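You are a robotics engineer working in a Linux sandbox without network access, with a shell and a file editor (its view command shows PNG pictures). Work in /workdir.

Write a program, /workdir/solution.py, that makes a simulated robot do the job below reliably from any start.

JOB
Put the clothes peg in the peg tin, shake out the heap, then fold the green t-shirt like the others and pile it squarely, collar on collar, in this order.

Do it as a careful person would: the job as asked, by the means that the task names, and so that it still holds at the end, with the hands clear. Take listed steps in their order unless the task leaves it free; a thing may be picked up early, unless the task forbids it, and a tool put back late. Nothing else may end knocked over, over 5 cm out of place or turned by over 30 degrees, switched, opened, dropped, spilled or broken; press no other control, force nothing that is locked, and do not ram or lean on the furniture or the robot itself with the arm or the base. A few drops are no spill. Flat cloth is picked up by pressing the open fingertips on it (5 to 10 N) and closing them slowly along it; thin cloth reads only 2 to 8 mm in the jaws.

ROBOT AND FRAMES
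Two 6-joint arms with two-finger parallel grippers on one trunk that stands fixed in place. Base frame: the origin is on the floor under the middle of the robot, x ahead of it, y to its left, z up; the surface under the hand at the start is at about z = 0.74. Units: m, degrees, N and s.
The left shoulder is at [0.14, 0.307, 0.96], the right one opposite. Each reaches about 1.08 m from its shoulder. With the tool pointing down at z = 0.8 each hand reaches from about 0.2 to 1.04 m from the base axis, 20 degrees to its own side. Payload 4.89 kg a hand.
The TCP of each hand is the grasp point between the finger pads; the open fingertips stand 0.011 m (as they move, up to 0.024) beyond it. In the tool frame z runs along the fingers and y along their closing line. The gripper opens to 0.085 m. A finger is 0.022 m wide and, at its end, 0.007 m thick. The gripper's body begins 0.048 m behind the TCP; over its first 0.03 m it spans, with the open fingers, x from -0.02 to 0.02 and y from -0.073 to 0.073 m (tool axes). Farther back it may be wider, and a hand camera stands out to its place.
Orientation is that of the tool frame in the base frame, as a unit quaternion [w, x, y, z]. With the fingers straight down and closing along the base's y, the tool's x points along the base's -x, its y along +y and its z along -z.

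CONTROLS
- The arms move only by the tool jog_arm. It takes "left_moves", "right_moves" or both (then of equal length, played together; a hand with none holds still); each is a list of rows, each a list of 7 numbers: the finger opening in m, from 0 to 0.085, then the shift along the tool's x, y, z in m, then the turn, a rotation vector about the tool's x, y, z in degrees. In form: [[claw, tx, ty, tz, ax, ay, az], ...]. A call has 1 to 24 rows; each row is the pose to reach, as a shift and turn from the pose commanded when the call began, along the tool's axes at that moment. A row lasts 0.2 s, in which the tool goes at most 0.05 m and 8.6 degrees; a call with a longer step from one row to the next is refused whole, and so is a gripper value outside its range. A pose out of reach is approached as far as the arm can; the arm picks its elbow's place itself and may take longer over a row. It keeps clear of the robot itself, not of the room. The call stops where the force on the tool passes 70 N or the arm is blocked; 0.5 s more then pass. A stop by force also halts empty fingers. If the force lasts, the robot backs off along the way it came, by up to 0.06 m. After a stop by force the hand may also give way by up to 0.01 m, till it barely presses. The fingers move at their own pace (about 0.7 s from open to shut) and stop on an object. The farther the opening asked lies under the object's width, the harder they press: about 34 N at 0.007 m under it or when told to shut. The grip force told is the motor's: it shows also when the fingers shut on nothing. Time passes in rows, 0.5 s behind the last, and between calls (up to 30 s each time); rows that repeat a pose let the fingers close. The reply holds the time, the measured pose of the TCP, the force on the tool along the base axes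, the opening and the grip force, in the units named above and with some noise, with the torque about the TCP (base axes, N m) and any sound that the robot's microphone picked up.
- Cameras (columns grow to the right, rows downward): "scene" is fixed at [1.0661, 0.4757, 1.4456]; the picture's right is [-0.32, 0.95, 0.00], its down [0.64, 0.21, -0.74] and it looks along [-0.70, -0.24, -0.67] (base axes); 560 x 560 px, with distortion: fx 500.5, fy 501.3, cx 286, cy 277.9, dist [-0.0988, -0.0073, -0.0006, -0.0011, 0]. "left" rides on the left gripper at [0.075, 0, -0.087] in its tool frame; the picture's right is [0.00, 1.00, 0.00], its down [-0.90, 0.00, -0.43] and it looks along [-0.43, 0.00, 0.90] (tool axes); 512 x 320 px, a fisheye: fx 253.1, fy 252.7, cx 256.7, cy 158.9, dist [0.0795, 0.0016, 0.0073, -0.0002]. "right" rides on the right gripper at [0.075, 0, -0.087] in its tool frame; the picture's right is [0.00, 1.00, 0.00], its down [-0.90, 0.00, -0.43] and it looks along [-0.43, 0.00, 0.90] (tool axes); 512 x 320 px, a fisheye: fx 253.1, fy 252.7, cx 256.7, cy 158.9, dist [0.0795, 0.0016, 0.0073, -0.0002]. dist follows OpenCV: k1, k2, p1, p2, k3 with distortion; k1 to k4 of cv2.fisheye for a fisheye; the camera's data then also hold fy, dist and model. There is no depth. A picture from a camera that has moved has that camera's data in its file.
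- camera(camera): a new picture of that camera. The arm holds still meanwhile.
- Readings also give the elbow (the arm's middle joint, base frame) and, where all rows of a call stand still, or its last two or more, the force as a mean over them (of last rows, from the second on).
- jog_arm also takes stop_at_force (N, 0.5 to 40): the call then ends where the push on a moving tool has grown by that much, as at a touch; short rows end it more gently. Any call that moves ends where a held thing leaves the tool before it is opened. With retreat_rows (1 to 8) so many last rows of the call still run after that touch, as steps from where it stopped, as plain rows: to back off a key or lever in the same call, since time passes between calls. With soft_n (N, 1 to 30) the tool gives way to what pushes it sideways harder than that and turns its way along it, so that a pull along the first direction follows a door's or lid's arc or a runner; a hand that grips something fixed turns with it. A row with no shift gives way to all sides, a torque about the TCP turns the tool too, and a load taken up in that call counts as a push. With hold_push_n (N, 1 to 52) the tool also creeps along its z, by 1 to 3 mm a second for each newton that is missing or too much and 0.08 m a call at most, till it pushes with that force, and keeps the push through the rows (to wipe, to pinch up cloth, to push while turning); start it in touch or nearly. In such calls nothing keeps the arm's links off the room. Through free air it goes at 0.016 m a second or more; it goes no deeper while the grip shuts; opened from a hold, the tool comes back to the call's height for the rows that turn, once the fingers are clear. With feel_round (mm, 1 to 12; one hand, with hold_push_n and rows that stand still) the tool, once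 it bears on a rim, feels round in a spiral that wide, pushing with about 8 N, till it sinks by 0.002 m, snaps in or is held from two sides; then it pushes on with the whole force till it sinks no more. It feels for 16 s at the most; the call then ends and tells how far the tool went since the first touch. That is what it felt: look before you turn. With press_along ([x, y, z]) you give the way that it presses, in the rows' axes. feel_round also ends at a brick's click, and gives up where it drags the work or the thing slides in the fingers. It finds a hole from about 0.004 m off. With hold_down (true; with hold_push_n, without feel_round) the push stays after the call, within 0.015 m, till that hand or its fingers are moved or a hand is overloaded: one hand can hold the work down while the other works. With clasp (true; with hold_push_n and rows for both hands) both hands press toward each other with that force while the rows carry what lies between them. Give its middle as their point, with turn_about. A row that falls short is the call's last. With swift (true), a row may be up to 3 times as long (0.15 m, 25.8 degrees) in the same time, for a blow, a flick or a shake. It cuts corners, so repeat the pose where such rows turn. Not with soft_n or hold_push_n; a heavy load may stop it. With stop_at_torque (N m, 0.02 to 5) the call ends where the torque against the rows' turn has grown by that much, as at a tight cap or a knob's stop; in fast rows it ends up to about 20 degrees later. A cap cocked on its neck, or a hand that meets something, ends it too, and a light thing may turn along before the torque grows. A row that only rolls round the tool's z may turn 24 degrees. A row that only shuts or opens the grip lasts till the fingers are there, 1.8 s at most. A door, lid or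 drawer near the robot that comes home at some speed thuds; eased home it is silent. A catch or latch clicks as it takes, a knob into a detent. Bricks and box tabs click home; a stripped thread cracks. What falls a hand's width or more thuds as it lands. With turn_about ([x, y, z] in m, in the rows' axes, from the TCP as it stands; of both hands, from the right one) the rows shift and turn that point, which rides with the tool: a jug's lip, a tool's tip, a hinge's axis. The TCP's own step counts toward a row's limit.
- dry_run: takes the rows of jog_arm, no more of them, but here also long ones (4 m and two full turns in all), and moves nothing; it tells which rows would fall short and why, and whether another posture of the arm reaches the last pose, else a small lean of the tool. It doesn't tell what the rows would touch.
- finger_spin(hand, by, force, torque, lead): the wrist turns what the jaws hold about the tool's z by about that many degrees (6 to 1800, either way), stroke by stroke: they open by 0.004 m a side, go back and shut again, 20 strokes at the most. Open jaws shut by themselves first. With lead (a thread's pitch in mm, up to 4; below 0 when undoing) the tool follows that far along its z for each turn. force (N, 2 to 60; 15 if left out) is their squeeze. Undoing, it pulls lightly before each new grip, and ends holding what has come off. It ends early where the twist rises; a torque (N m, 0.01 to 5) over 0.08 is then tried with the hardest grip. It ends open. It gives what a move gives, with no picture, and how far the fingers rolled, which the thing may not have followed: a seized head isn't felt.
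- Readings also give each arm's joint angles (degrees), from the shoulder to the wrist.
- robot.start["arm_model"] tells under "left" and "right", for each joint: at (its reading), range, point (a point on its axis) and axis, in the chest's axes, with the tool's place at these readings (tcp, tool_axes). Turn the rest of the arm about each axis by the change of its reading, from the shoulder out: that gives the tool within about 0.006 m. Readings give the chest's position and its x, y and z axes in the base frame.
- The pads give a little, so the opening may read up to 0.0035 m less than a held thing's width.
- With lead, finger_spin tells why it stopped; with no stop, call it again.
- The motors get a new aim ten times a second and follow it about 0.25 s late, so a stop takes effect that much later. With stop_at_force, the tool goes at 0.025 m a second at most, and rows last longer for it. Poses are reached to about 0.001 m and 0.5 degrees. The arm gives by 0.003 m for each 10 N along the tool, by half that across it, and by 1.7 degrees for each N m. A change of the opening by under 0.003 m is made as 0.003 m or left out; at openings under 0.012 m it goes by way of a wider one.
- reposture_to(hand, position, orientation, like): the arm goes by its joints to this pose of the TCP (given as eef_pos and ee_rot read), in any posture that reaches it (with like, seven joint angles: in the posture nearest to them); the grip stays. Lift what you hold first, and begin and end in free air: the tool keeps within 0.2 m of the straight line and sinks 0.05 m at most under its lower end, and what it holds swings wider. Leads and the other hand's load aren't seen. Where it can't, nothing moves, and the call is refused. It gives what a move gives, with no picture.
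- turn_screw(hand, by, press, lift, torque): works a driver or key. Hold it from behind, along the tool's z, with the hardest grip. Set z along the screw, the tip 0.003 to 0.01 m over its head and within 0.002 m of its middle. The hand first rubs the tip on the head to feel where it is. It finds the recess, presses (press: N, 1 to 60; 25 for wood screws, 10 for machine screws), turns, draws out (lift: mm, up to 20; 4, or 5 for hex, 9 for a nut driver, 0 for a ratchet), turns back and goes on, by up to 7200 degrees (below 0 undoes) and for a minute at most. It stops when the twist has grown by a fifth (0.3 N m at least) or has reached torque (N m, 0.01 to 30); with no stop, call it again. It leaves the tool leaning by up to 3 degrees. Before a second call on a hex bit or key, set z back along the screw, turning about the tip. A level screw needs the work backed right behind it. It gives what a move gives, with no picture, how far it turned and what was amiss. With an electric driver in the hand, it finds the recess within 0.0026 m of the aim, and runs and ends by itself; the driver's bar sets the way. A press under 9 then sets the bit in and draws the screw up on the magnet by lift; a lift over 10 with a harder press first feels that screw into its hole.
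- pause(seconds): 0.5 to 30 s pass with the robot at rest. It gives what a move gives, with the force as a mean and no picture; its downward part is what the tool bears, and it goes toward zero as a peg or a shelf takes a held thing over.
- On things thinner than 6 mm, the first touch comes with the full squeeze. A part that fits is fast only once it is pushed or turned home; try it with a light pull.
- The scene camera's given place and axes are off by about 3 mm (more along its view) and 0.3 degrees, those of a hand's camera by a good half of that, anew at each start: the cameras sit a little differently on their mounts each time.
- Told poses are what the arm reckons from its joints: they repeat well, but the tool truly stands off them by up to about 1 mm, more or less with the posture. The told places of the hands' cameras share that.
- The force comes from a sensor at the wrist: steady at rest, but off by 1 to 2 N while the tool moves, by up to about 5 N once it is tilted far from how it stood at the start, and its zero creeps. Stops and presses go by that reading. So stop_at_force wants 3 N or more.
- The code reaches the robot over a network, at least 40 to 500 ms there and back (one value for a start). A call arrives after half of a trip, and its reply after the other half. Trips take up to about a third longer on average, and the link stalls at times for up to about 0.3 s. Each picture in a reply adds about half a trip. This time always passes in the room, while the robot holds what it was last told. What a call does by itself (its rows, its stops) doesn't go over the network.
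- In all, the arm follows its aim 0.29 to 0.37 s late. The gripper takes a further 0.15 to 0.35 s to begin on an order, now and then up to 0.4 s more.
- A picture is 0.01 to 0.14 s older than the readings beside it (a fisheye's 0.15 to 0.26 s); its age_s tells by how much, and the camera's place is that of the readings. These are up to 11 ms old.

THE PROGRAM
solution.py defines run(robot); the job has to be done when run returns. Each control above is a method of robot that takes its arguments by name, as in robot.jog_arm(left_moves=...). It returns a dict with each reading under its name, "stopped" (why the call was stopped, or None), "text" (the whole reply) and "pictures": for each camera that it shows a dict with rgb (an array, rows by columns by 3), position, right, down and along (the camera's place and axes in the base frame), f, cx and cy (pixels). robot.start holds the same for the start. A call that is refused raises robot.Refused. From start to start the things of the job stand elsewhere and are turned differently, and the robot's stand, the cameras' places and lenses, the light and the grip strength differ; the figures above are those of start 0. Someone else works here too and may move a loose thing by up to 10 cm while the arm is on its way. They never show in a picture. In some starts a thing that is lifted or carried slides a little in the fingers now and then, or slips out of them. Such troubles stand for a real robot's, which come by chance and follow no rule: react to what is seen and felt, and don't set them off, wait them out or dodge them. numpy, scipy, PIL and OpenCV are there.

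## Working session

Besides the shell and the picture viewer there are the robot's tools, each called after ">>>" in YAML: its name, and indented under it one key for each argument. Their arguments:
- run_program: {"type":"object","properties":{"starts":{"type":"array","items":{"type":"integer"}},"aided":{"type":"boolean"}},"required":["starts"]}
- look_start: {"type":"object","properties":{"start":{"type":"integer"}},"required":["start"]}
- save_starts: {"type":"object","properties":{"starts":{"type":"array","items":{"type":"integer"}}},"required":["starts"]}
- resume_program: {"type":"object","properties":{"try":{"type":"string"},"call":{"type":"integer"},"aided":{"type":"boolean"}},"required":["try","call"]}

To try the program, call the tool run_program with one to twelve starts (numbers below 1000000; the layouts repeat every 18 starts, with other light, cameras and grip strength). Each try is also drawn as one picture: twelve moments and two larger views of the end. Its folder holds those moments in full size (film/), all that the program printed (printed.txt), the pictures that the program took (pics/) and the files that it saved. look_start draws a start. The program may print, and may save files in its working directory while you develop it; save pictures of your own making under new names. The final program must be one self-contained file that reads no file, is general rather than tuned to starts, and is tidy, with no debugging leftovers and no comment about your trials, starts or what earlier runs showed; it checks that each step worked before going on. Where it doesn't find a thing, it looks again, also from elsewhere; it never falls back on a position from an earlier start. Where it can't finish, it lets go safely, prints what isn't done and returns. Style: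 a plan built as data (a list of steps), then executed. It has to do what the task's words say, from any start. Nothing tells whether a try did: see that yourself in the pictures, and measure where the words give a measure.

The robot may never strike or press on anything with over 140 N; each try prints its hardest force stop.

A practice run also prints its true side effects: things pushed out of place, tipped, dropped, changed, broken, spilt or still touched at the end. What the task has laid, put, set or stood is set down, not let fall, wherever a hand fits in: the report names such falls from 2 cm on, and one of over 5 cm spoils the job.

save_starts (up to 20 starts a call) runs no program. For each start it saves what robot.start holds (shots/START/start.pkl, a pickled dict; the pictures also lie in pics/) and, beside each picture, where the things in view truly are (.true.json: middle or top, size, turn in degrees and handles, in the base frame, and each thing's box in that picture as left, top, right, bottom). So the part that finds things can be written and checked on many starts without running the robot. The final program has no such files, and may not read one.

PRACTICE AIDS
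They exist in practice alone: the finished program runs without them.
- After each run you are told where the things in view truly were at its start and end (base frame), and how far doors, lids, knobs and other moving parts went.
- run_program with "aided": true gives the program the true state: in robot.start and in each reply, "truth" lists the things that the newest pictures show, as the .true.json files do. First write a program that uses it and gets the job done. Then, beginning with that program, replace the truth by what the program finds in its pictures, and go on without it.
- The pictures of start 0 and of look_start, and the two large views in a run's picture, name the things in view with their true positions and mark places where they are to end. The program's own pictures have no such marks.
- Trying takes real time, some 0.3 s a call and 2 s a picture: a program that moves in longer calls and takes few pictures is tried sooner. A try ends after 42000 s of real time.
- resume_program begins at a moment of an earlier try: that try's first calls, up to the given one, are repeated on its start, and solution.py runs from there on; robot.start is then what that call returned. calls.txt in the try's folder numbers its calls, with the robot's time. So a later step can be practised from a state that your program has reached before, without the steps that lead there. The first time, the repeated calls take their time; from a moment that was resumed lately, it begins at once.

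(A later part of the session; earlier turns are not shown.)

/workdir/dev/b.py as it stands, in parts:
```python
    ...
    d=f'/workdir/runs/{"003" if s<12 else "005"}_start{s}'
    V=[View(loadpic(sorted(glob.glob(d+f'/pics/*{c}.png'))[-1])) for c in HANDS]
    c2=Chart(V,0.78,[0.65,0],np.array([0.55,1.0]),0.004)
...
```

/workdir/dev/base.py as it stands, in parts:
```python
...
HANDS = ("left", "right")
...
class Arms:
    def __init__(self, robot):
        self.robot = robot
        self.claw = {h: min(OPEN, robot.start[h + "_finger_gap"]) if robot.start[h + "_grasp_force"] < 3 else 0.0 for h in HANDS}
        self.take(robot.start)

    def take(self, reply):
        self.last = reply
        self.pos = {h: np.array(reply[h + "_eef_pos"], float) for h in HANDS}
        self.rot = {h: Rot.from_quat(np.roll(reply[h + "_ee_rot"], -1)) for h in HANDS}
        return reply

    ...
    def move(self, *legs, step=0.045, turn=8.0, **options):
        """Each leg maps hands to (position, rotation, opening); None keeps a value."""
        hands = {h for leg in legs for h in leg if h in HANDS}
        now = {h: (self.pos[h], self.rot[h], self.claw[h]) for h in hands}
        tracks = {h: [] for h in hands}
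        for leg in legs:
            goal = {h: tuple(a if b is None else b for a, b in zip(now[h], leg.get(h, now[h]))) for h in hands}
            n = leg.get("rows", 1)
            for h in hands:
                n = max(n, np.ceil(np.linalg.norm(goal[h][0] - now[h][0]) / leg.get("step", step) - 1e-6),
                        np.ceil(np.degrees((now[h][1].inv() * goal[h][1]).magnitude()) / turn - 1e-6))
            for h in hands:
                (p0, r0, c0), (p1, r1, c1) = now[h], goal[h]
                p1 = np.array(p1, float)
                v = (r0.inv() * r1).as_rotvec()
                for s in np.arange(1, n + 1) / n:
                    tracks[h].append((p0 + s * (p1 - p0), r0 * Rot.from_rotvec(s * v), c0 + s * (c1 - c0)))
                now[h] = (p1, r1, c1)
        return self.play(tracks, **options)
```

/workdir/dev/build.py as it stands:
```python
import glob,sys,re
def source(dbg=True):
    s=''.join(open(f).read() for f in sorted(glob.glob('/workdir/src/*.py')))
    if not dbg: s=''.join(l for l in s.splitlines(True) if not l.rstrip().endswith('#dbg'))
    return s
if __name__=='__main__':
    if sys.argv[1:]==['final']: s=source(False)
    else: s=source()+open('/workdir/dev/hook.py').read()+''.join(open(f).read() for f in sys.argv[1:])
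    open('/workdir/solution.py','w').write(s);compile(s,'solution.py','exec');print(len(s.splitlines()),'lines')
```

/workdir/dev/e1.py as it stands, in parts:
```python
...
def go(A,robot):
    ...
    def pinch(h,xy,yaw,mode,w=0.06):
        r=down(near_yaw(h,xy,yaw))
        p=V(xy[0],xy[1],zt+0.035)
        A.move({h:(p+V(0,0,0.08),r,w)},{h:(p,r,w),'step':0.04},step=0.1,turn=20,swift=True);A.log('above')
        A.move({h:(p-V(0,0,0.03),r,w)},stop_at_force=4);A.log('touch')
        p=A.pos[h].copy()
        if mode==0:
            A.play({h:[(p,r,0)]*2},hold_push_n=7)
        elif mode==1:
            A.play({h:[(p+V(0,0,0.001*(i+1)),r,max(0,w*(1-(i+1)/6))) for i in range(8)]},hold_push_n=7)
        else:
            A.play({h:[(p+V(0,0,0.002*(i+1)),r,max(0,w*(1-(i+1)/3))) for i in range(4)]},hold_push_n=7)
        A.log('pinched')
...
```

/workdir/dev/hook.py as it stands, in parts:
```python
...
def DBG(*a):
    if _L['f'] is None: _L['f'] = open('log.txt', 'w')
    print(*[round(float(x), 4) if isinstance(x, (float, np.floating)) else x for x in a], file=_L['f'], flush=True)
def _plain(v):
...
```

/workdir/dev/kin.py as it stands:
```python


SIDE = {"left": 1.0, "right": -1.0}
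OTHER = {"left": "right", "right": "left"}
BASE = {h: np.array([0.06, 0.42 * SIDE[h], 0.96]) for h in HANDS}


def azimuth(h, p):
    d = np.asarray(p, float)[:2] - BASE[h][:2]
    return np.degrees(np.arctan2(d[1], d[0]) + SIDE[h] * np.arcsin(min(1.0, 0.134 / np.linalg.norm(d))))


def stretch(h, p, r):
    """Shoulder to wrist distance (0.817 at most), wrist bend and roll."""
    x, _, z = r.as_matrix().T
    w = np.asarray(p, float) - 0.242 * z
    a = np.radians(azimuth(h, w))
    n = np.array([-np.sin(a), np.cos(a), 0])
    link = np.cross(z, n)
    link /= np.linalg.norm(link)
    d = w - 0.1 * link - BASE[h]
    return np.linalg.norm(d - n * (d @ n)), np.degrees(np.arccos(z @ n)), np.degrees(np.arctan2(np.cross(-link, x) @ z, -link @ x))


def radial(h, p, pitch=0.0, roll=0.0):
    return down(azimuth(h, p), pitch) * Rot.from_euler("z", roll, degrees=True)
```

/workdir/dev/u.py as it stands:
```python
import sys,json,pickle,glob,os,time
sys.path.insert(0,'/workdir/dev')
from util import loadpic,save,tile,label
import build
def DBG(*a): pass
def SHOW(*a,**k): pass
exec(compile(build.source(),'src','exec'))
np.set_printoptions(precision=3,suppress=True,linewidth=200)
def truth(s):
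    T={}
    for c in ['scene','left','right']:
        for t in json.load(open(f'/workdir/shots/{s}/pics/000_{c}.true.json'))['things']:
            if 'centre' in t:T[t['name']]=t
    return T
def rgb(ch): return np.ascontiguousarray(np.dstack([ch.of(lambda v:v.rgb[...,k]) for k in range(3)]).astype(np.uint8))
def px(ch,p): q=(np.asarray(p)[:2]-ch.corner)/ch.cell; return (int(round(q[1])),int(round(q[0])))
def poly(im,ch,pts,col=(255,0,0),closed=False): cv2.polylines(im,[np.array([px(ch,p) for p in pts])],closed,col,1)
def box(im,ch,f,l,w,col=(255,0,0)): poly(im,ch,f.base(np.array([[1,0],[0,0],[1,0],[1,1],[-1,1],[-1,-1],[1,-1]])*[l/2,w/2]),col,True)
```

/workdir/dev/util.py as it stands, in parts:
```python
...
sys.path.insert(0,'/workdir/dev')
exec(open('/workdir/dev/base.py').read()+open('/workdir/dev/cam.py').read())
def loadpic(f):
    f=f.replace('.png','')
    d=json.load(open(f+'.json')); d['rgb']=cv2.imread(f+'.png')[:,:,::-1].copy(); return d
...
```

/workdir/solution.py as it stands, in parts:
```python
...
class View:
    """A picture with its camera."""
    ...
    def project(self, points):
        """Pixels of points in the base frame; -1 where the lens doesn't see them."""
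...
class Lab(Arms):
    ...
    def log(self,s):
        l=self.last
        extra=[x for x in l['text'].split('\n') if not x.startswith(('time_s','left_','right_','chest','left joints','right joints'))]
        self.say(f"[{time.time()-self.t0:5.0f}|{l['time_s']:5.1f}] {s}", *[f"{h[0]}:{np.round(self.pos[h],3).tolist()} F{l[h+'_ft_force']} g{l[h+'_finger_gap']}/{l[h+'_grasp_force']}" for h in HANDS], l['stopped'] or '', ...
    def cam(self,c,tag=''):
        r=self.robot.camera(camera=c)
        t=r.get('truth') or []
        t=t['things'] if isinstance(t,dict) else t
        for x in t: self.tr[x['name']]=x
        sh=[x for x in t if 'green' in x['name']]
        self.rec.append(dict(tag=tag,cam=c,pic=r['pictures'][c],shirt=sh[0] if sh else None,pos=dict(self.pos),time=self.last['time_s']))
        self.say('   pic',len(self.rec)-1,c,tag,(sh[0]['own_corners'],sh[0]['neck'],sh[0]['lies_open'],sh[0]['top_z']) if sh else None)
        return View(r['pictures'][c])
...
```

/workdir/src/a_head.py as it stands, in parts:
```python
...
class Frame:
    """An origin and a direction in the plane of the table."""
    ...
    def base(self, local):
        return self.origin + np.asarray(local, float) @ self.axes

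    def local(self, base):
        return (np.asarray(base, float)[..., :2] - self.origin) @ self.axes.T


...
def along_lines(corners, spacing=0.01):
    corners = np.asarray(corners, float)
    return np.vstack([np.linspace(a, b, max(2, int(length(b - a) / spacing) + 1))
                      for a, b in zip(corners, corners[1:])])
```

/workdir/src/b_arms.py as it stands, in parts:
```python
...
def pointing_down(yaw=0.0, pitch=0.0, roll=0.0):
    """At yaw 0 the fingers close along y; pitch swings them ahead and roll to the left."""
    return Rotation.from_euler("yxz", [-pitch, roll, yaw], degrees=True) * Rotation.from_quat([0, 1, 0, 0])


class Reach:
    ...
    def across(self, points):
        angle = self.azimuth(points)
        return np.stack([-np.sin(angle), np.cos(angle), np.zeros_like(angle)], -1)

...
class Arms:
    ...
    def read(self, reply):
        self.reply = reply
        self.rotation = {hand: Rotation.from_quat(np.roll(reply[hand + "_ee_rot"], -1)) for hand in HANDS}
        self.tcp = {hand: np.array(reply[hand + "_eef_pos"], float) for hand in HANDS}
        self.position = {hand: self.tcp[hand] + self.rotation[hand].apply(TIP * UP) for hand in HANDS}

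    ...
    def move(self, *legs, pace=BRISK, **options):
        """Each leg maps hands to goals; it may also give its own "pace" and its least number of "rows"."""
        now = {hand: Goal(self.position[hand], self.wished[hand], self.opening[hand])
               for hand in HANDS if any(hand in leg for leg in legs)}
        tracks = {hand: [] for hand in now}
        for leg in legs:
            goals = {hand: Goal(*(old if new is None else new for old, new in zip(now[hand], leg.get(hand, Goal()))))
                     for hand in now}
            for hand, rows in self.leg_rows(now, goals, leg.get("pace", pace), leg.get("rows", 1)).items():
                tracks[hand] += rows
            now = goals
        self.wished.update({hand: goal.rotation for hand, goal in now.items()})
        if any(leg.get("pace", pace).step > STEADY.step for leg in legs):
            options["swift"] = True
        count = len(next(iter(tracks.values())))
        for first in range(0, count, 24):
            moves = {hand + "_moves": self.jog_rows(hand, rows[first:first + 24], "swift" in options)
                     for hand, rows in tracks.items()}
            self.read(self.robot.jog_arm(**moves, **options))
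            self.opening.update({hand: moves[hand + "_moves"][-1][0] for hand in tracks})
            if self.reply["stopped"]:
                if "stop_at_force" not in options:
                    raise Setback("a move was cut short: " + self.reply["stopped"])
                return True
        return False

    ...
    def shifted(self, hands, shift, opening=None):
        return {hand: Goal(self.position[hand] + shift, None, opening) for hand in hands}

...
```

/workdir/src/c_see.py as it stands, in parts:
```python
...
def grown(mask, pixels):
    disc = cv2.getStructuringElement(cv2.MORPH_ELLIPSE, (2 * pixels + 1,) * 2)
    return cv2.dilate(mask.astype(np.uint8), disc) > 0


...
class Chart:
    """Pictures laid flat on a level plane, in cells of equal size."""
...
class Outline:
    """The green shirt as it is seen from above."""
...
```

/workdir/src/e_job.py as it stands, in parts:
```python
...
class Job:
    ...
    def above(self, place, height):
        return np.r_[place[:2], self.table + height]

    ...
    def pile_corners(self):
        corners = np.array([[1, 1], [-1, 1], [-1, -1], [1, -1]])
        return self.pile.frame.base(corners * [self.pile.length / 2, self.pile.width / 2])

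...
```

View /workdir/dev/v.png

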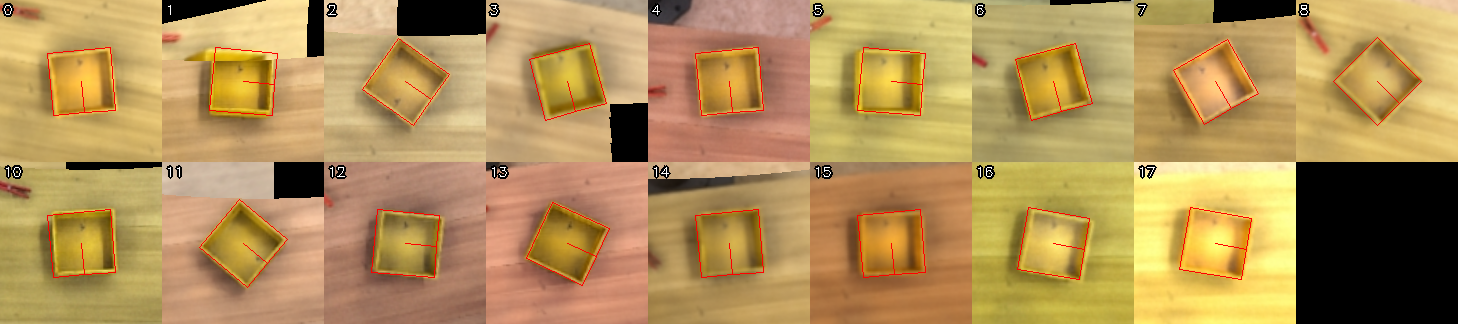

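```bash
cd /workdir && cat > dev/fake.py <<'E'
"""Kinematics-only stand-in with flat-picture cameras, to catch coding errors and reach problems before a slow try."""
import sys,pickle,json,numpy as np,os,glob,cv2
from scipy.spatial.transform import Rotation as Rot
sys.path.insert(0,'/workdir/dev')
import u
ns={}
exec(open('/workdir/dev/base.py').read()+open('/workdir/dev/kin.py').read(),ns)
class Fake:
    class Refused(Exception): pass
    def __init__(s,n):
        s.start=pickle.load(open(f'/workdir/shots/{n}/start.pkl','rb'))
        s.s=dict(s.start); s.s['text']=''
        d=(glob.glob(f'/workdir/runs/00[67]_start{n}')+[f'/workdir/runs/{"003" if n<12 else "005"}_start{n}'])[0]
        V=[u.View(u.loadpic([f for f in sorted(glob.glob(d+f'/pics/*{c}.png')) if '/000_' not in f][0])) for c in u.HANDS]
        s.ch=u.Chart(V,0.775,[0.65,0],np.array([0.7,1.1]),0.002);s.tex=u.rgb(s.ch);s.polys=None;s.width=0.014
        m=u.grown(u.Outline(s.ch).mask,14);s.bare=cv2.inpaint(s.tex,m.astype(np.uint8),3,cv2.INPAINT_TELEA)
    def camera(s,camera):
        p=dict(s.start['pictures'][camera]);H,W=p['rgb'].shape[:2]
        if camera!='scene':
            r0=Rot.from_quat(np.roll(s.start[camera+'_ee_rot'],-1));r=Rot.from_quat(np.roll(s.s[camera+'_ee_rot'],-1))*r0.inv()
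            p['position']=np.array(s.s[camera+'_eef_pos'])+r.apply(np.array(p['position'])-s.start[camera+'_eef_pos'])
            for k in ('right','down','along'):p[k]=r.apply(p[k])
        K=np.array([[p['f'],0,p['cx']],[0,p['fy'],p['cy']],[0,0,1.]]);g=np.stack(np.meshgrid(np.arange(W),np.arange(H)),-1).reshape(-1,1,2).astype(float)
        q=(cv2.undistortPoints if camera=='scene' else cv2.fisheye.undistortPoints)(g,K,np.array(p['dist'],float)).reshape(H,W,2)
        d=np.dstack([q,np.ones((H,W))])@np.array([p['right'],p['down'],p['along']]);e=np.array(p['position'])
        z=0.775 if e[2]>1.07 else 0.75
        xy=e[:2]+d[...,:2]*((z-e[2])/np.minimum(d[...,2],-1e-3))[...,None];c=((xy-s.ch.corner)/s.ch.cell).astype(np.float32)
        p['rgb']=cv2.remap(s.tex if s.polys is None else s.bare,c[...,1],c[...,0],cv2.INTER_LINEAR)
        if s.polys is not None:
            v=u.View(p)
            for pts,col in s.polys(s):
                q=v.project(u.along_lines(np.vstack([pts,pts[:1]])));q=q[q[:,0]!=-99]
                if len(q)>2: cv2.fillPoly(p['rgb'],[np.round(q).astype(np.int32)],col)
        return {'pictures':{camera:p},'text':''}
    def pause(s,seconds): s.s['time_s']+=seconds; return dict(s.s)
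    def jog_arm(s,left_moves=None,right_moves=None,swift=False,**k):
        s.s['text']='';s.s['stopped']=None
        if left_moves and right_moves: assert len(left_moves)==len(right_moves)
        assert not (swift and 'hold_push_n' in k)
        json.dumps([left_moves,right_moves,k])
        for h,m in (('left',left_moves),('right',right_moves)):
            if not m: continue
            assert len(m)<=24
            p0=np.array(s.s[h+'_eef_pos']);r0=Rot.from_quat(np.roll(s.s[h+'_ee_rot'],-1));pp,pr=p0,r0
            for i,row in enumerate(m):
                assert 0<=row[0]<=0.085
                p=p0+r0.apply(row[1:4]);r=r0*Rot.from_rotvec(row[4:],degrees=True);f=3 if swift else 1
                assert np.linalg.norm(p-pp)<=0.05*f+1e-6 and np.degrees((pr.inv()*r).magnitude())<=8.6*f,(p,pp)
                a,b,c=ns['stretch'](h,p,r)
                if a>0.812 or a<0.2 or abs(b-90)>70 or abs(c)>172: s.s['text']+=f' REACH {h} row {i} {p.round(2)} {a:.3f} {b:.0f} {c:.0f}'
                pp,pr=p,r
                if 'stop_at_force' in k and (p[2]<0.765 or (left_moves and right_moves and i>len(m)*0.3)): s.s['stopped']='force';break
            s.s[h+'_eef_pos']=p.tolist();s.s[h+'_ee_rot']=np.roll(r.as_quat(),1).tolist();s.s[h+'_finger_gap']=max(row[0],s.width);n=len(m)
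        s.s['time_s']+=0.2*n+0.9
        return dict(s.s)
if __name__=='__main__':
    os.makedirs('/tmp/fk',exist_ok=True);os.chdir('/tmp/fk')
    for n in sys.argv[1:]:
        os.system('rm -f /tmp/fk/*')
        g={};exec(compile(open('/workdir/solution.py').read(),'/workdir/solution.py','exec'),g);f=Fake(int(n))
        if os.path.exists('/workdir/dev/fakecloth.py'): exec(open('/workdir/dev/fakecloth.py').read(),g);g['fake_cloth'](f)
        g['run'](f)
        L=open('log.txt').read().split('\n');os.system(f'cp log.txt /tmp/fk_{n}.txt')
        print('#',n);print('\n'.join(l[:16]+l[l.find('REACH'):][:110] if 'REACH' in l else l for l in L if 'REACH' in l or 'SETBACK' in l))
        if any('Traceback' in l for l in L): print('\n'.join(l[:170] for l in L[-12:]))
E
python3 dev/build.py && python3 dev/fake.py 13 && cut -c1-170 /tmp/fk/log.txt
```

```text
729 lines
# 13

== STEP find after call 0
  1[   0|  0.0] pic scene
  2[   0|  2.1] 6 sw l:[0.505 0.199 1.313] F[0 0 0] g85.0 r:[ 0.505 -0.241  1.313] F[0 0 0] g85.0 
  3[   0|  0.0] pic left
  4[   0|  0.0] pic right
tin score 0.623
   show s01_things Frame([0.30069, 0.16454],101.310) Frame([0.356, 0.324],65.000) Pile(Frame([0.5233, -0.48215],283.415),0.34889,0.26485)
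== STEP pile after call 4
  5[   1|  4.0] 5 sw r:[ 0.57  -0.482  1.183] F[0 0 0] g85.0 
  6[   2|  0.0] pic right
   show s02_pile Pile(Frame([0.52377, -0.48379],283.361),0.34989,0.26800)
  7[   2|  5.7] 4 sw r:[ 0.524 -0.484  0.864] F[0 0 0] g30.0 
  8[   2| 11.4] 24 st r:[ 0.524 -0.484  0.793] F[0 0 0] g30.0 
  9[   2| 14.9] 13 st r:[ 0.524 -0.484  0.763] F[0 0 0] g30.0 
 10[   2| 16.0] 1 sw r:[ 0.524 -0.484  0.843] F[0 0 0] g30.0 
 11[   2| 17.9] 5 sw r:[ 0.57  -0.484  1.183] F[0 0 0] g85.0 
 12[   2|  0.0] pic right
   show s03_pile Pile(Frame([0.52391, -0.48431],283.371),0.37791,0.28923)
== STEP peg after call 12
 13[   2| 20.0] 6 sw l:[0.301 0.165 0.964] F[0 0 0] g85.0 
 14[   2|  0.0] pic left
   show s04_peg Frame([0.30649, 0.1648],101.310)
 15[   2| 21.5] 3 sw l:[0.306 0.165 0.839] F[0 0 0] g85.0 
 16[   2|  0.0] pic left
   show s05_peg Frame([0.30632, 0.16491],101.310)
 17[   2| 23.4] 5  l:[0.306 0.165 0.794] F[0 0 0] g40.0 
 18[   2| 28.3] 20 st l:[0.306 0.165 0.764] F[0 0 0] g40.0 
 19[   2| 29.6] 2  l:[0.306 0.165 0.767] F[0 0 0] g14.0 
 20[   2| 31.1] 3  l:[0.306 0.165 0.867] F[0 0 0] g14.0 
== STEP tin after call 20
 21[   2| 33.2] 6 sw l:[0.416 0.346 1.005] F[0 0 0] g14.0 
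 22[   2|  0.0] pic left
tin score 0.8115
   show s06_tin Frame([0.354, 0.324],65.000)
 23[   2| 35.1] 5 sw l:[0.356 0.324 0.815] F[0 0 0] g14.0 
 24[   2| 39.8] 19 st l:[0.357 0.324 0.763] F[0 0 0] g14.0 
 25[   2| 41.7] 5  l:[0.354 0.324 0.853] F[0 0 0] g28.0 
 26[   2| 42.8] 1 sw l:[0.354 0.324 0.853] F[0 0 0] g85.0 
 27[   2| 44.3] 3 sw l:[0.414 0.346 0.965] F[0 0 0] g85.0 
 28[   2|  0.0] pic left
tin score 0.7175
   show s07_tin Frame([0.354, 0.322],65.000)
   show s08_in
END
```

```bash
cd /workdir && cat > dev/x1.py <<'E'
def _x(job):
    A=job.arms
    v=(job.bench.local(job.pile_corners())[:,1].max()+job.bench.local(job.tin.origin)[1]-0.06)/2
    B=Frame(job.bench.base([0,v]),job.bench.angle);DBG('bench',_plain(B))
    A.move({h:Goal(job.above(B.base([0.5,0.2*SIDE[h]]),0.25),pointing_down(),0.06) for h in HANDS},{h:Goal(job.above(B.base([0.5,0.2*SIDE[h]]),0.008)) for h in HANDS}|{'pace':STEADY})
    A.move({h:Goal() for h in HANDS}|{'rows':4},pace=GENTLE,hold_push_n=7)
    A.move({h:Goal() for h in HANDS}|{'rows':3},A.shifted(HANDS,0.004*UP,SHUT)|{'rows':4},pace=GENTLE,hold_push_n=7)
    A.move(A.shifted(HANDS,0.3*UP))
    c=B.base([max(0.3,0.62-B.origin[0]),0])
    for sg in (1,-1):
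      for th in (0,45,60,75,90,45,0):
        f=Frame(c,B.angle+sg*th);P={h:job.above(f.base([0,0.23*SIDE[h]]),0.2) for h in HANDS}
        DBG('theta',sg*th,[round(float((P['left']-P['right'])@A.reach[h].across(P[h])),2) for h in HANDS])
        A.move({h:Goal(P[h]+0.25*UP*(th>50),pointing_down(f.angle-90*sg)) for h in HANDS},{h:Goal(P[h]) for h in HANDS})
PLAN.append(Step('x',_x))
E
python3 dev/build.py dev/x1.py && python3 dev/fake.py 13 | cut -c1-150
```

```text
744 lines
# 13
 40[   2| 69.5] REACH left row 4 [0.58 0.24 0.97] 0.502 90 177
```

>>> run_program:
  starts: [0,1,2,3,5,6,7,8,9,10,11,14]
  aided: true

```text
start 0: the program ran to its end; ended at 100 s after 53 calls; force stops 0; side effects: none; picture: runs/006_start0/film.png
truly, at the start (base frame, m): clothes peg middle [0.515, 0.351, 0.746], turned -100.0 degrees; peg tin top [0.633, 0.462, 0.744], turned -83.0 degrees; green work t-shirt middle [0.624, 0.057, 0.795], its own corners (two of the hem, then the upper outer ends) [[0.548, 0.106, 0.742], [0.584, 0.081, 0.742], [0.543, 0.027, 0.758], [0.54, 0.044, 0.741]], the middle of its top edge [0.641, 0.046, 0.837], 10% lying open; peg tin middle [0.633, 0.462, 0.76], turned -83.0 degrees
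truly, at the end (base frame, m): clothes peg middle [0.632, 0.473, 0.751], turned -42.0 degrees; peg tin top [0.633, 0.462, 0.744], turned -83.0 degrees; green work t-shirt middle [0.624, 0.057, 0.795], its own corners (two of the hem, then the upper outer ends) [[0.548, 0.106, 0.742], [0.584, 0.081, 0.742], [0.543, 0.027, 0.758], [0.54, 0.044, 0.741]], the middle of its top edge [0.641, 0.046, 0.837], 10% lying open; peg tin middle [0.633, 0.462, 0.76], turned -83.0 degrees; folded blue t-shirt middle [0.492, -0.382, 0.77], turned 173.0 degrees; grey work shorts middle [0.965, 0.474, 0.78], its own corners (two of the hem, then the upper outer ends) [[0.916, 0.429, 0.747], [1.008, 0.372, 0.747], [1.044, 0.558, 0.747], [0.907, 0.514, 0.747]], the middle of its top edge [0.899, 0.578, 0.747], 20% lying open; folded red t-shirt middle [0.491, -0.389, 0.749], turned 172.0 degrees; small laundry basket middle [0.967, 0.474, 0.785], turned -101.0 degrees

start 1: the program ran to its end; ended at 82 s after 45 calls; force stops 0; side effects: none; picture: runs/006_start1/film.png
truly, at the start (base frame, m): clothes peg middle [0.281, 0.218, 0.737], turned 88.0 degrees; peg tin top [0.367, 0.318, 0.735], turned -93.0 degrees; green work t-shirt middle [0.497, 0.005, 0.786], its own corners (two of the hem, then the upper outer ends) [[0.583, -0.021, 0.733], [0.542, -0.007, 0.733], [0.566, 0.056, 0.749], [0.574, 0.041, 0.732]], the middle of its top edge [0.478, 0.011, 0.827], 10% lying open; peg tin middle [0.367, 0.318, 0.751], turned -93.0 degrees; grey work shorts middle [0.691, 0.509, 0.771], its own corners (two of the hem, then the upper outer ends) [[0.657, 0.452, 0.738], [0.762, 0.423, 0.738], [0.744, 0.611, 0.738], [0.625, 0.531, 0.738]], the middle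 of its top edge [0.599, 0.59, 0.737], 20% lying open; small laundry basket middle [0.693, 0.51, 0.776], turned -85.0 degrees
truly, at the end (base frame, m): clothes peg middle [0.368, 0.315, 0.741], turned 129.0 degrees; peg tin top [0.367, 0.318, 0.735], turned -93.0 degrees; green work t-shirt middle [0.497, 0.005, 0.786], its own corners (two of the hem, then the upper outer ends) [[0.583, -0.021, 0.733], [0.542, -0.007, 0.733], [0.566, 0.056, 0.749], [0.574, 0.041, 0.732]], the middle of its top edge [0.478, 0.011, 0.827], 10% lying open; peg tin middle [0.367, 0.318, 0.751], turned -93.0 degrees; grey work shorts middle [0.691, 0.509, 0.771], its own corners (two of the hem, then the upper outer ends) [[0.657, 0.452, 0.738], [0.762, 0.423, 0.738], [0.744, 0.611, 0.738], [0.625, 0.531, 0.738]], the middle of its top edge [0.599, 0.59, 0.737], 20% lying open; folded blue t-shirt middle [0.476, -0.46, 0.76], turned -168.0 degrees; small laundry basket middle [0.693, 0.51, 0.776], turned -85.0 degrees; folded red t-shirt middle [0.48, -0.467, 0.74], turned -169.0 degrees; small laundry basket middle [0.837, -0.491, 0.776], turned -65.0 degrees

start 2: the program ran to its end; ended at 83 s after 45 calls; force stops 0; side effects: none; picture: runs/006_start2/film.png
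truly, at the start (base frame, m): clothes peg middle [0.394, 0.279, 0.756], turned -5.0 degrees; peg tin top [0.42, 0.455, 0.754], turned 54.0 degrees; green work t-shirt middle [0.579, 0.074, 0.79], its own corners (two of the hem, then the upper outer ends) [[0.69, 0.08, 0.752], [0.568, 0.046, 0.751], [0.671, 0.174, 0.753], [0.658, 0.007, 0.751]], the middle of its top edge [0.462, 0.106, 0.753], 12% lying open; peg tin middle [0.42, 0.455, 0.77], turned 54.0 degrees; grey work shorts middle [0.819, 0.56, 0.79], its own corners (two of the hem, then the upper outer ends) [[0.779, 0.506, 0.756], [0.881, 0.467, 0.756], [0.881, 0.656, 0.756], [0.755, 0.587, 0.756]], the middle of its top edge [0.734, 0.649, 0.756], 20% lying open; small laundry basket middle [0.821, 0.56, 0.795], turned -90.0 degrees
truly, at the end (base frame, m): clothes peg middle [0.416, 0.455, 0.76], turned 11.0 degrees; peg tin top [0.42, 0.455, 0.754], turned 54.0 degrees; green work t-shirt middle [0.579, 0.074, 0.79], its own corners (two of the hem, then the upper outer ends) [[0.69, 0.08, 0.752], [0.568, 0.046, 0.751], [0.671, 0.174, 0.753], [0.658, 0.007, 0.751]], the middle of its top edge [0.462, 0.106, 0.753], 12% lying open; peg tin middle [0.42, 0.455, 0.77], turned 54.0 degrees; folded blue t-shirt middle [0.516, -0.369, 0.779], turned -176.0 degrees; folded red t-shirt middle [0.517, -0.376, 0.759], turned -177.0 degrees; grey work shorts middle [0.819, 0.56, 0.79], its own corners (two of the hem, then the upper outer ends) [[0.779, 0.506, 0.756], [0.881, 0.467, 0.756], [0.881, 0.656, 0.756], [0.755, 0.587, 0.756]], the middle of its top edge [0.734, 0.649, 0.756], 20% lying open; small laundry basket middle [0.821, 0.56, 0.795], turned -90.0 degrees

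start 3: the program ran to its end; ended at 71 s after 45 calls; force stops 0; side effects: clothes peg was let fall 3 cm into its place; picture: runs/006_start3/film.png
truly, at the start (base frame, m): clothes peg middle [0.687, 0.372, 0.738], turned 142.0 degrees; peg tin top [0.747, 0.513, 0.736], turned -77.0 degrees; green work t-shirt middle [0.798, 0.104, 0.786], its own corners (two of the hem, then the upper outer ends) [[0.873, 0.054, 0.733], [0.837, 0.079, 0.733], [0.879, 0.133, 0.749], [0.882, 0.116, 0.733]], the middle of its top edge [0.781, 0.115, 0.828], 10% lying open; folded blue t-shirt middle [0.627, -0.332, 0.761], turned 171.0 degrees; folded red t-shirt middle [0.624, -0.339, 0.741], turned 169.0 degrees
truly, at the end (base frame, m): clothes peg middle [0.753, 0.512, 0.742], turned 151.0 degrees; peg tin top [0.747, 0.513, 0.736], turned -77.0 degrees; green work t-shirt middle [0.798, 0.104, 0.786], its own corners (two of the hem, then the upper outer ends) [[0.873, 0.054, 0.733], [0.837, 0.079, 0.733], [0.879, 0.133, 0.749], [0.882, 0.116, 0.733]], the middle of its top edge [0.781, 0.115, 0.828], 10% lying open; peg tin middle [0.747, 0.513, 0.752], turned -77.0 degrees; folded blue t-shirt middle [0.627, -0.332, 0.761], turned 171.0 degrees; grey work shorts middle [1.13, 0.531, 0.771], its own corners (two of the hem, then the upper outer ends) [[1.08, 0.486, 0.738], [1.172, 0.428, 0.738], [1.209, 0.613, 0.738], [1.072, 0.57, 0.738]], the middle of its top edge [1.065, 0.635, 0.738], 20% lying open; folded red t-shirt middle [0.624, -0.339, 0.741], turned 169.0 degrees; small laundry basket middle [1.132, 0.531, 0.777], turned -101.0 degrees

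start 5: the program ran to its end; ended at 91 s after 52 calls; force stops 0; side effects: none; picture: runs/006_start5/film.png
truly, at the start (base frame, m): clothes peg middle [0.544, 0.269, 0.75], turned 117.0 degrees; peg tin top [0.632, 0.394, 0.748], turned -91.0 degrees; green work t-shirt middle [0.716, 0.035, 0.785], its own corners (two of the hem, then the upper outer ends) [[0.827, 0.031, 0.747], [0.702, 0.008, 0.746], [0.816, 0.127, 0.748], [0.789, -0.039, 0.746]], the middle of its top edge [0.602, 0.077, 0.747], 12% lying open; peg tin middle [0.632, 0.394, 0.764], turned -91.0 degrees
truly, at the end (base frame, m): clothes peg middle [0.632, 0.394, 0.754], turned 135.0 degrees; peg tin top [0.632, 0.394, 0.748], turned -91.0 degrees; green work t-shirt middle [0.716, 0.035, 0.785], its own corners (two of the hem, then the upper outer ends) [[0.827, 0.031, 0.747], [0.702, 0.008, 0.746], [0.816, 0.127, 0.748], [0.789, -0.039, 0.746]], the middle of its top edge [0.602, 0.077, 0.747], 12% lying open; peg tin middle [0.632, 0.394, 0.764], turned -91.0 degrees; folded blue t-shirt middle [0.618, -0.428, 0.774], turned 174.0 degrees; folded red t-shirt middle [0.612, -0.436, 0.754], turned 173.0 degrees; grey work shorts middle [0.998, 0.497, 0.784], its own corners (two of the hem, then the upper outer ends) [[0.954, 0.447, 0.751], [1.052, 0.4, 0.751], [1.068, 0.588, 0.751], [0.936, 0.53, 0.751]], the middle of its top edge [0.922, 0.593, 0.751], 20% lying open; small laundry basket middle [1.0, 0.498, 0.789], turned -95.0 degrees

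start 6: the program ran to its end; ended at 92 s after 49 calls; force stops 0; side effects: none; picture: runs/006_start6/film.png
truly, at the start (base frame, m): clothes peg middle [0.409, 0.261, 0.741], turned 61.0 degrees; peg tin top [0.459, 0.405, 0.739], turned -74.0 degrees; green work t-shirt middle [0.524, 0.016, 0.789], its own corners (two of the hem, then the upper outer ends) [[0.442, 0.056, 0.736], [0.481, 0.036, 0.736], [0.447, -0.023, 0.752], [0.442, -0.006, 0.736]], the middle of its top edge [0.542, 0.007, 0.831], 10% lying open; peg tin middle [0.459, 0.405, 0.755], turned -74.0 degrees; grey work shorts middle [0.812, 0.473, 0.774], its own corners (two of the hem, then the upper outer ends) [[0.768, 0.422, 0.741], [0.867, 0.376, 0.741], [0.88, 0.565, 0.741], [0.749, 0.504, 0.741]], the middle of its top edge [0.733, 0.567, 0.741], 20% lying open; small laundry basket middle [0.814, 0.473, 0.78], turned -94.0 degrees
truly, at the end (base frame, m): clothes peg middle [0.46, 0.403, 0.745], turned 149.0 degrees; peg tin top [0.459, 0.405, 0.739], turned -74.0 degrees; green work t-shirt middle [0.524, 0.016, 0.789], its own corners (two of the hem, then the upper outer ends) [[0.442, 0.056, 0.736], [0.481, 0.036, 0.736], [0.447, -0.023, 0.752], [0.442, -0.006, 0.736]], the middle of its top edge [0.542, 0.007, 0.831], 10% lying open; peg tin middle [0.459, 0.405, 0.755], turned -74.0 degrees; grey work shorts middle [0.812, 0.473, 0.774], its own corners (two of the hem, then the upper outer ends) [[0.768, 0.422, 0.741], [0.867, 0.376, 0.741], [0.88, 0.565, 0.741], [0.749, 0.504, 0.741]], the middle of its top edge [0.733, 0.567, 0.741], 20% lying open; small laundry basket middle [0.814, 0.473, 0.78], turned -94.0 degrees; folded blue t-shirt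 middle [0.43, -0.46, 0.764], turned 176.0 degrees; folded red t-shirt middle [0.425, -0.468, 0.744], turned 175.0 degrees

start 7: the program ran to its end; ended at 92 s after 51 calls; force stops 0; side effects: none; picture: runs/006_start7/film.png
truly, at the start (base frame, m): clothes peg middle [0.345, 0.351, 0.738], turned -172.0 degrees; peg tin top [0.427, 0.528, 0.736], turned -61.0 degrees; green work t-shirt middle [0.499, 0.147, 0.772], its own corners (two of the hem, then the upper outer ends) [[0.388, 0.147, 0.734], [0.511, 0.174, 0.733], [0.401, 0.052, 0.735], [0.423, 0.218, 0.733]], the middle of its top edge [0.614, 0.108, 0.735], 12% lying open; peg tin middle [0.427, 0.528, 0.752], turned -61.0 degrees; grey work shorts middle [0.78, 0.605, 0.772], its own corners (two of the hem, then the upper outer ends) [[0.737, 0.554, 0.738], [0.837, 0.51, 0.738], [0.847, 0.699, 0.738], [0.717, 0.636, 0.738]], the middle of its top edge [0.701, 0.699, 0.738], 20% lying open
truly, at the end (base frame, m): clothes peg middle [0.432, 0.527, 0.742], turned 166.0 degrees; peg tin top [0.427, 0.528, 0.736], turned -61.0 degrees; green work t-shirt middle [0.499, 0.147, 0.772], its own corners (two of the hem, then the upper outer ends) [[0.388, 0.147, 0.734], [0.511, 0.174, 0.733], [0.401, 0.052, 0.735], [0.423, 0.218, 0.733]], the middle of its top edge [0.614, 0.108, 0.735], 12% lying open

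start 8: the program ran to its end; ended at 99 s after 48 calls; force stops 0; side effects: none; picture: runs/006_start8/film.png
truly, at the start (base frame, m): clothes peg middle [0.527, 0.295, 0.754], turned 35.0 degrees; peg tin top [0.601, 0.399, 0.752], turned -134.0 degrees; green work t-shirt middle [0.61, 0.006, 0.788], its own corners (two of the hem, then the upper outer ends) [[0.501, 0.026, 0.75], [0.628, 0.03, 0.749], [0.497, -0.07, 0.751], [0.549, 0.089, 0.749]], the middle of its top edge [0.716, -0.054, 0.751], 12% lying open; peg tin middle [0.601, 0.399, 0.768], turned -134.0 degrees; folded blue t-shirt middle [0.462, -0.43, 0.777], turned 163.0 degrees
truly, at the end (base frame, m): clothes peg middle [0.597, 0.396, 0.758], turned 1.0 degrees; peg tin top [0.601, 0.399, 0.752], turned -134.0 degrees; green work t-shirt middle [0.61, 0.006, 0.788], its own corners (two of the hem, then the upper outer ends) [[0.501, 0.026, 0.75], [0.628, 0.03, 0.749], [0.497, -0.07, 0.751], [0.549, 0.089, 0.749]], the middle of its top edge [0.716, -0.054, 0.751], 12% lying open; peg tin middle [0.601, 0.399, 0.768], turned -134.0 degrees; folded blue t-shirt middle [0.462, -0.43, 0.777], turned 163.0 degrees; folded red t-shirt middle [0.452, -0.436, 0.757], turned 162.0 degrees; grey work shorts middle [0.972, 0.404, 0.788], its own corners (two of the hem, then the upper outer ends) [[0.92, 0.361, 0.755], [1.01, 0.3, 0.754], [1.055, 0.483, 0.755], [0.916, 0.446, 0.754]], the middle of its top edge [0.911, 0.511, 0.754], 20% lying open; small laundry basket middle [0.974, 0.404, 0.793], turned -104.0 degrees

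start 9: the program ran to its end; ended at 93 s after 52 calls; force stops 0; side effects: none; picture: runs/006_start9/film.png
truly, at the start (base frame, m): clothes peg middle [0.35, 0.38, 0.746], turned 14.0 degrees; peg tin top [0.33, 0.531, 0.744], turned -71.0 degrees; green work t-shirt middle [0.5, 0.137, 0.78], its own corners (two of the hem, then the upper outer ends) [[0.61, 0.149, 0.742], [0.49, 0.109, 0.741], [0.587, 0.242, 0.743], [0.582, 0.075, 0.741]], the middle of its top edge [0.381, 0.163, 0.743], 12% lying open; peg tin middle [0.33, 0.531, 0.76], turned -71.0 degrees; folded blue t-shirt middle [0.458, -0.333, 0.769], turned -178.0 degrees
truly, at the end (base frame, m): clothes peg middle [0.329, 0.531, 0.75], turned 64.0 degrees; peg tin top [0.33, 0.531, 0.744], turned -71.0 degrees; green work t-shirt middle [0.5, 0.137, 0.78], its own corners (two of the hem, then the upper outer ends) [[0.61, 0.149, 0.742], [0.49, 0.109, 0.741], [0.587, 0.242, 0.743], [0.582, 0.075, 0.741]], the middle of its top edge [0.381, 0.163, 0.743], 12% lying open; grey work shorts middle [0.714, 0.635, 0.779], its own corners (two of the hem, then the upper outer ends) [[0.677, 0.579, 0.746], [0.78, 0.546, 0.746], [0.77, 0.735, 0.746], [0.648, 0.659, 0.746]], the middle of its top edge [0.624, 0.719, 0.746], 20% lying open; small laundry basket middle [0.716, 0.635, 0.785], turned -87.0 degrees; peg tin middle [0.33, 0.531, 0.76], turned -71.0 degrees; folded blue t-shirt middle [0.458, -0.333, 0.769], turned -178.0 degrees; folded red t-shirt middle [0.452, -0.341, 0.749], turned -180.0 degrees; small laundry basket middle [0.79, -0.403, 0.785], turned -91.0 degrees

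start 10: the program ran to its end; ended at 85 s after 45 calls; force stops 0; side effects: none; picture: runs/006_start10/film.png
truly, at the start (base frame, m): clothes peg middle [0.361, 0.359, 0.746], turned -107.0 degrees; peg tin top [0.457, 0.487, 0.744], turned -87.0 degrees; green work t-shirt middle [0.499, 0.164, 0.781], its own corners (two of the hem, then the upper outer ends) [[0.388, 0.158, 0.743], [0.51, 0.191, 0.742], [0.406, 0.064, 0.744], [0.421, 0.231, 0.742]], the middle of its top edge [0.616, 0.13, 0.743], 12% lying open; peg tin middle [0.457, 0.487, 0.76], turned -87.0 degrees
truly, at the end (base frame, m): clothes peg middle [0.457, 0.488, 0.75], turned -135.0 degrees; peg tin top [0.457, 0.487, 0.744], turned -87.0 degrees; green work t-shirt middle [0.499, 0.164, 0.781], its own corners (two of the hem, then the upper outer ends) [[0.388, 0.158, 0.743], [0.51, 0.191, 0.742], [0.406, 0.064, 0.744], [0.421, 0.231, 0.742]], the middle of its top edge [0.616, 0.13, 0.743], 12% lying open; peg tin middle [0.457, 0.487, 0.76], turned -87.0 degrees; grey work shorts middle [0.759, 0.635, 0.78], its own corners (two of the hem, then the upper outer ends) [[0.718, 0.581, 0.747], [0.82, 0.542, 0.747], [0.821, 0.731, 0.747], [0.694, 0.663, 0.747]], the middle of its top edge [0.675, 0.725, 0.747], 20% lying open; folded blue t-shirt middle [0.441, -0.325, 0.77], turned -179.0 degrees; small laundry basket middle [0.761, 0.635, 0.785], turned -90.0 degrees; folded red t-shirt middle [0.438, -0.332, 0.75], turned 180.0 degrees; small laundry basket middle [0.778, -0.364, 0.785], turned -103.0 degrees

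start 11: the program ran to its end; ended at 81 s after 49 calls; force stops 0; side effects: none; picture: runs/006_start11/film.png
truly, at the start (base frame, m): clothes peg middle [0.316, 0.269, 0.739], turned 157.0 degrees; peg tin top [0.408, 0.458, 0.737], turned 140.0 degrees; green work t-shirt middle [0.507, 0.115, 0.773], its own corners (two of the hem, then the upper outer ends) [[0.398, 0.095, 0.735], [0.515, 0.144, 0.734], [0.428, 0.004, 0.736], [0.42, 0.171, 0.734]], the middle of its top edge [0.627, 0.098, 0.736], 12% lying open; grey work shorts middle [0.701, 0.617, 0.773], its own corners (two of the hem, then the upper outer ends) [[0.668, 0.559, 0.74], [0.774, 0.533, 0.739], [0.75, 0.721, 0.74], [0.633, 0.636, 0.739]], the middle of its top edge [0.606, 0.695, 0.739], 20% lying open; peg tin middle [0.408, 0.458, 0.753], turned 140.0 degrees; small laundry basket middle [0.703, 0.618, 0.778], turned -83.0 degrees
truly, at the end (base frame, m): clothes peg middle [0.411, 0.455, 0.743], turned -175.0 degrees; peg tin top [0.408, 0.458, 0.737], turned 140.0 degrees; green work t-shirt middle [0.507, 0.115, 0.773], its own corners (two of the hem, then the upper outer ends) [[0.398, 0.095, 0.735], [0.515, 0.144, 0.734], [0.428, 0.004, 0.736], [0.42, 0.171, 0.734]], the middle of its top edge [0.627, 0.098, 0.736], 12% lying open; peg tin middle [0.408, 0.458, 0.753], turned 140.0 degrees; grey work shorts middle [0.701, 0.617, 0.773], its own corners (two of the hem, then the upper outer ends) [[0.668, 0.559, 0.74], [0.774, 0.533, 0.739], [0.75, 0.721, 0.74], [0.633, 0.636, 0.739]], the middle of its top edge [0.606, 0.695, 0.739], 20% lying open; small laundry basket middle [0.703, 0.618, 0.778], turned -83.0 degrees; folded blue t-shirt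 middle [0.522, -0.368, 0.762], turned -172.0 degrees; folded red t-shirt middle [0.518, -0.377, 0.742], turned -174.0 degrees

start 14: the program ran to its end; ended at 81 s after 46 calls; force stops 0; side effects: none; picture: runs/006_start14/film.png
truly, at the start (base frame, m): clothes peg middle [0.33, -0.065, 0.744], turned -134.0 degrees; peg tin top [0.316, 0.079, 0.742], turned -84.0 degrees; green work t-shirt middle [0.507, -0.274, 0.792], its own corners (two of the hem, then the upper outer ends) [[0.419, -0.251, 0.74], [0.461, -0.263, 0.739], [0.438, -0.327, 0.756], [0.43, -0.312, 0.739]], the middle of its top edge [0.526, -0.279, 0.834], 10% lying open; grey work shorts middle [0.702, 0.229, 0.778], its own corners (two of the hem, then the upper outer ends) [[0.669, 0.171, 0.744], [0.774, 0.145, 0.744], [0.751, 0.332, 0.744], [0.634, 0.248, 0.744]], the middle of its top edge [0.607, 0.307, 0.744], 20% lying open; small laundry basket middle [0.704, 0.229, 0.783], turned -83.0 degrees; peg tin middle [0.316, 0.079, 0.758], turned -84.0 degrees
truly, at the end (base frame, m): clothes peg middle [0.318, 0.079, 0.748], turned -39.0 degrees; peg tin top [0.316, 0.079, 0.742], turned -84.0 degrees; green work t-shirt middle [0.507, -0.274, 0.792], its own corners (two of the hem, then the upper outer ends) [[0.419, -0.251, 0.74], [0.461, -0.263, 0.739], [0.438, -0.327, 0.756], [0.43, -0.312, 0.739]], the middle of its top edge [0.526, -0.279, 0.834], 10% lying open; small laundry basket middle [0.704, 0.229, 0.783], turned -83.0 degrees; grey work shorts middle [0.702, 0.229, 0.778], its own corners (two of the hem, then the upper outer ends) [[0.669, 0.171, 0.744], [0.774, 0.145, 0.744], [0.751, 0.332, 0.744], [0.634, 0.248, 0.744]], the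 middle of its top edge [0.607, 0.307, 0.744], 20% lying open; small laundry basket middle [0.844, -0.785, 0.783], turned -83.0 degrees; folded blue t-shirt middle [0.508, -0.761, 0.767], turned -171.0 degrees; folded red t-shirt middle [0.506, -0.768, 0.747], turned -173.0 degrees; peg tin middle [0.316, 0.079, 0.758], turned -84.0 degrees
```

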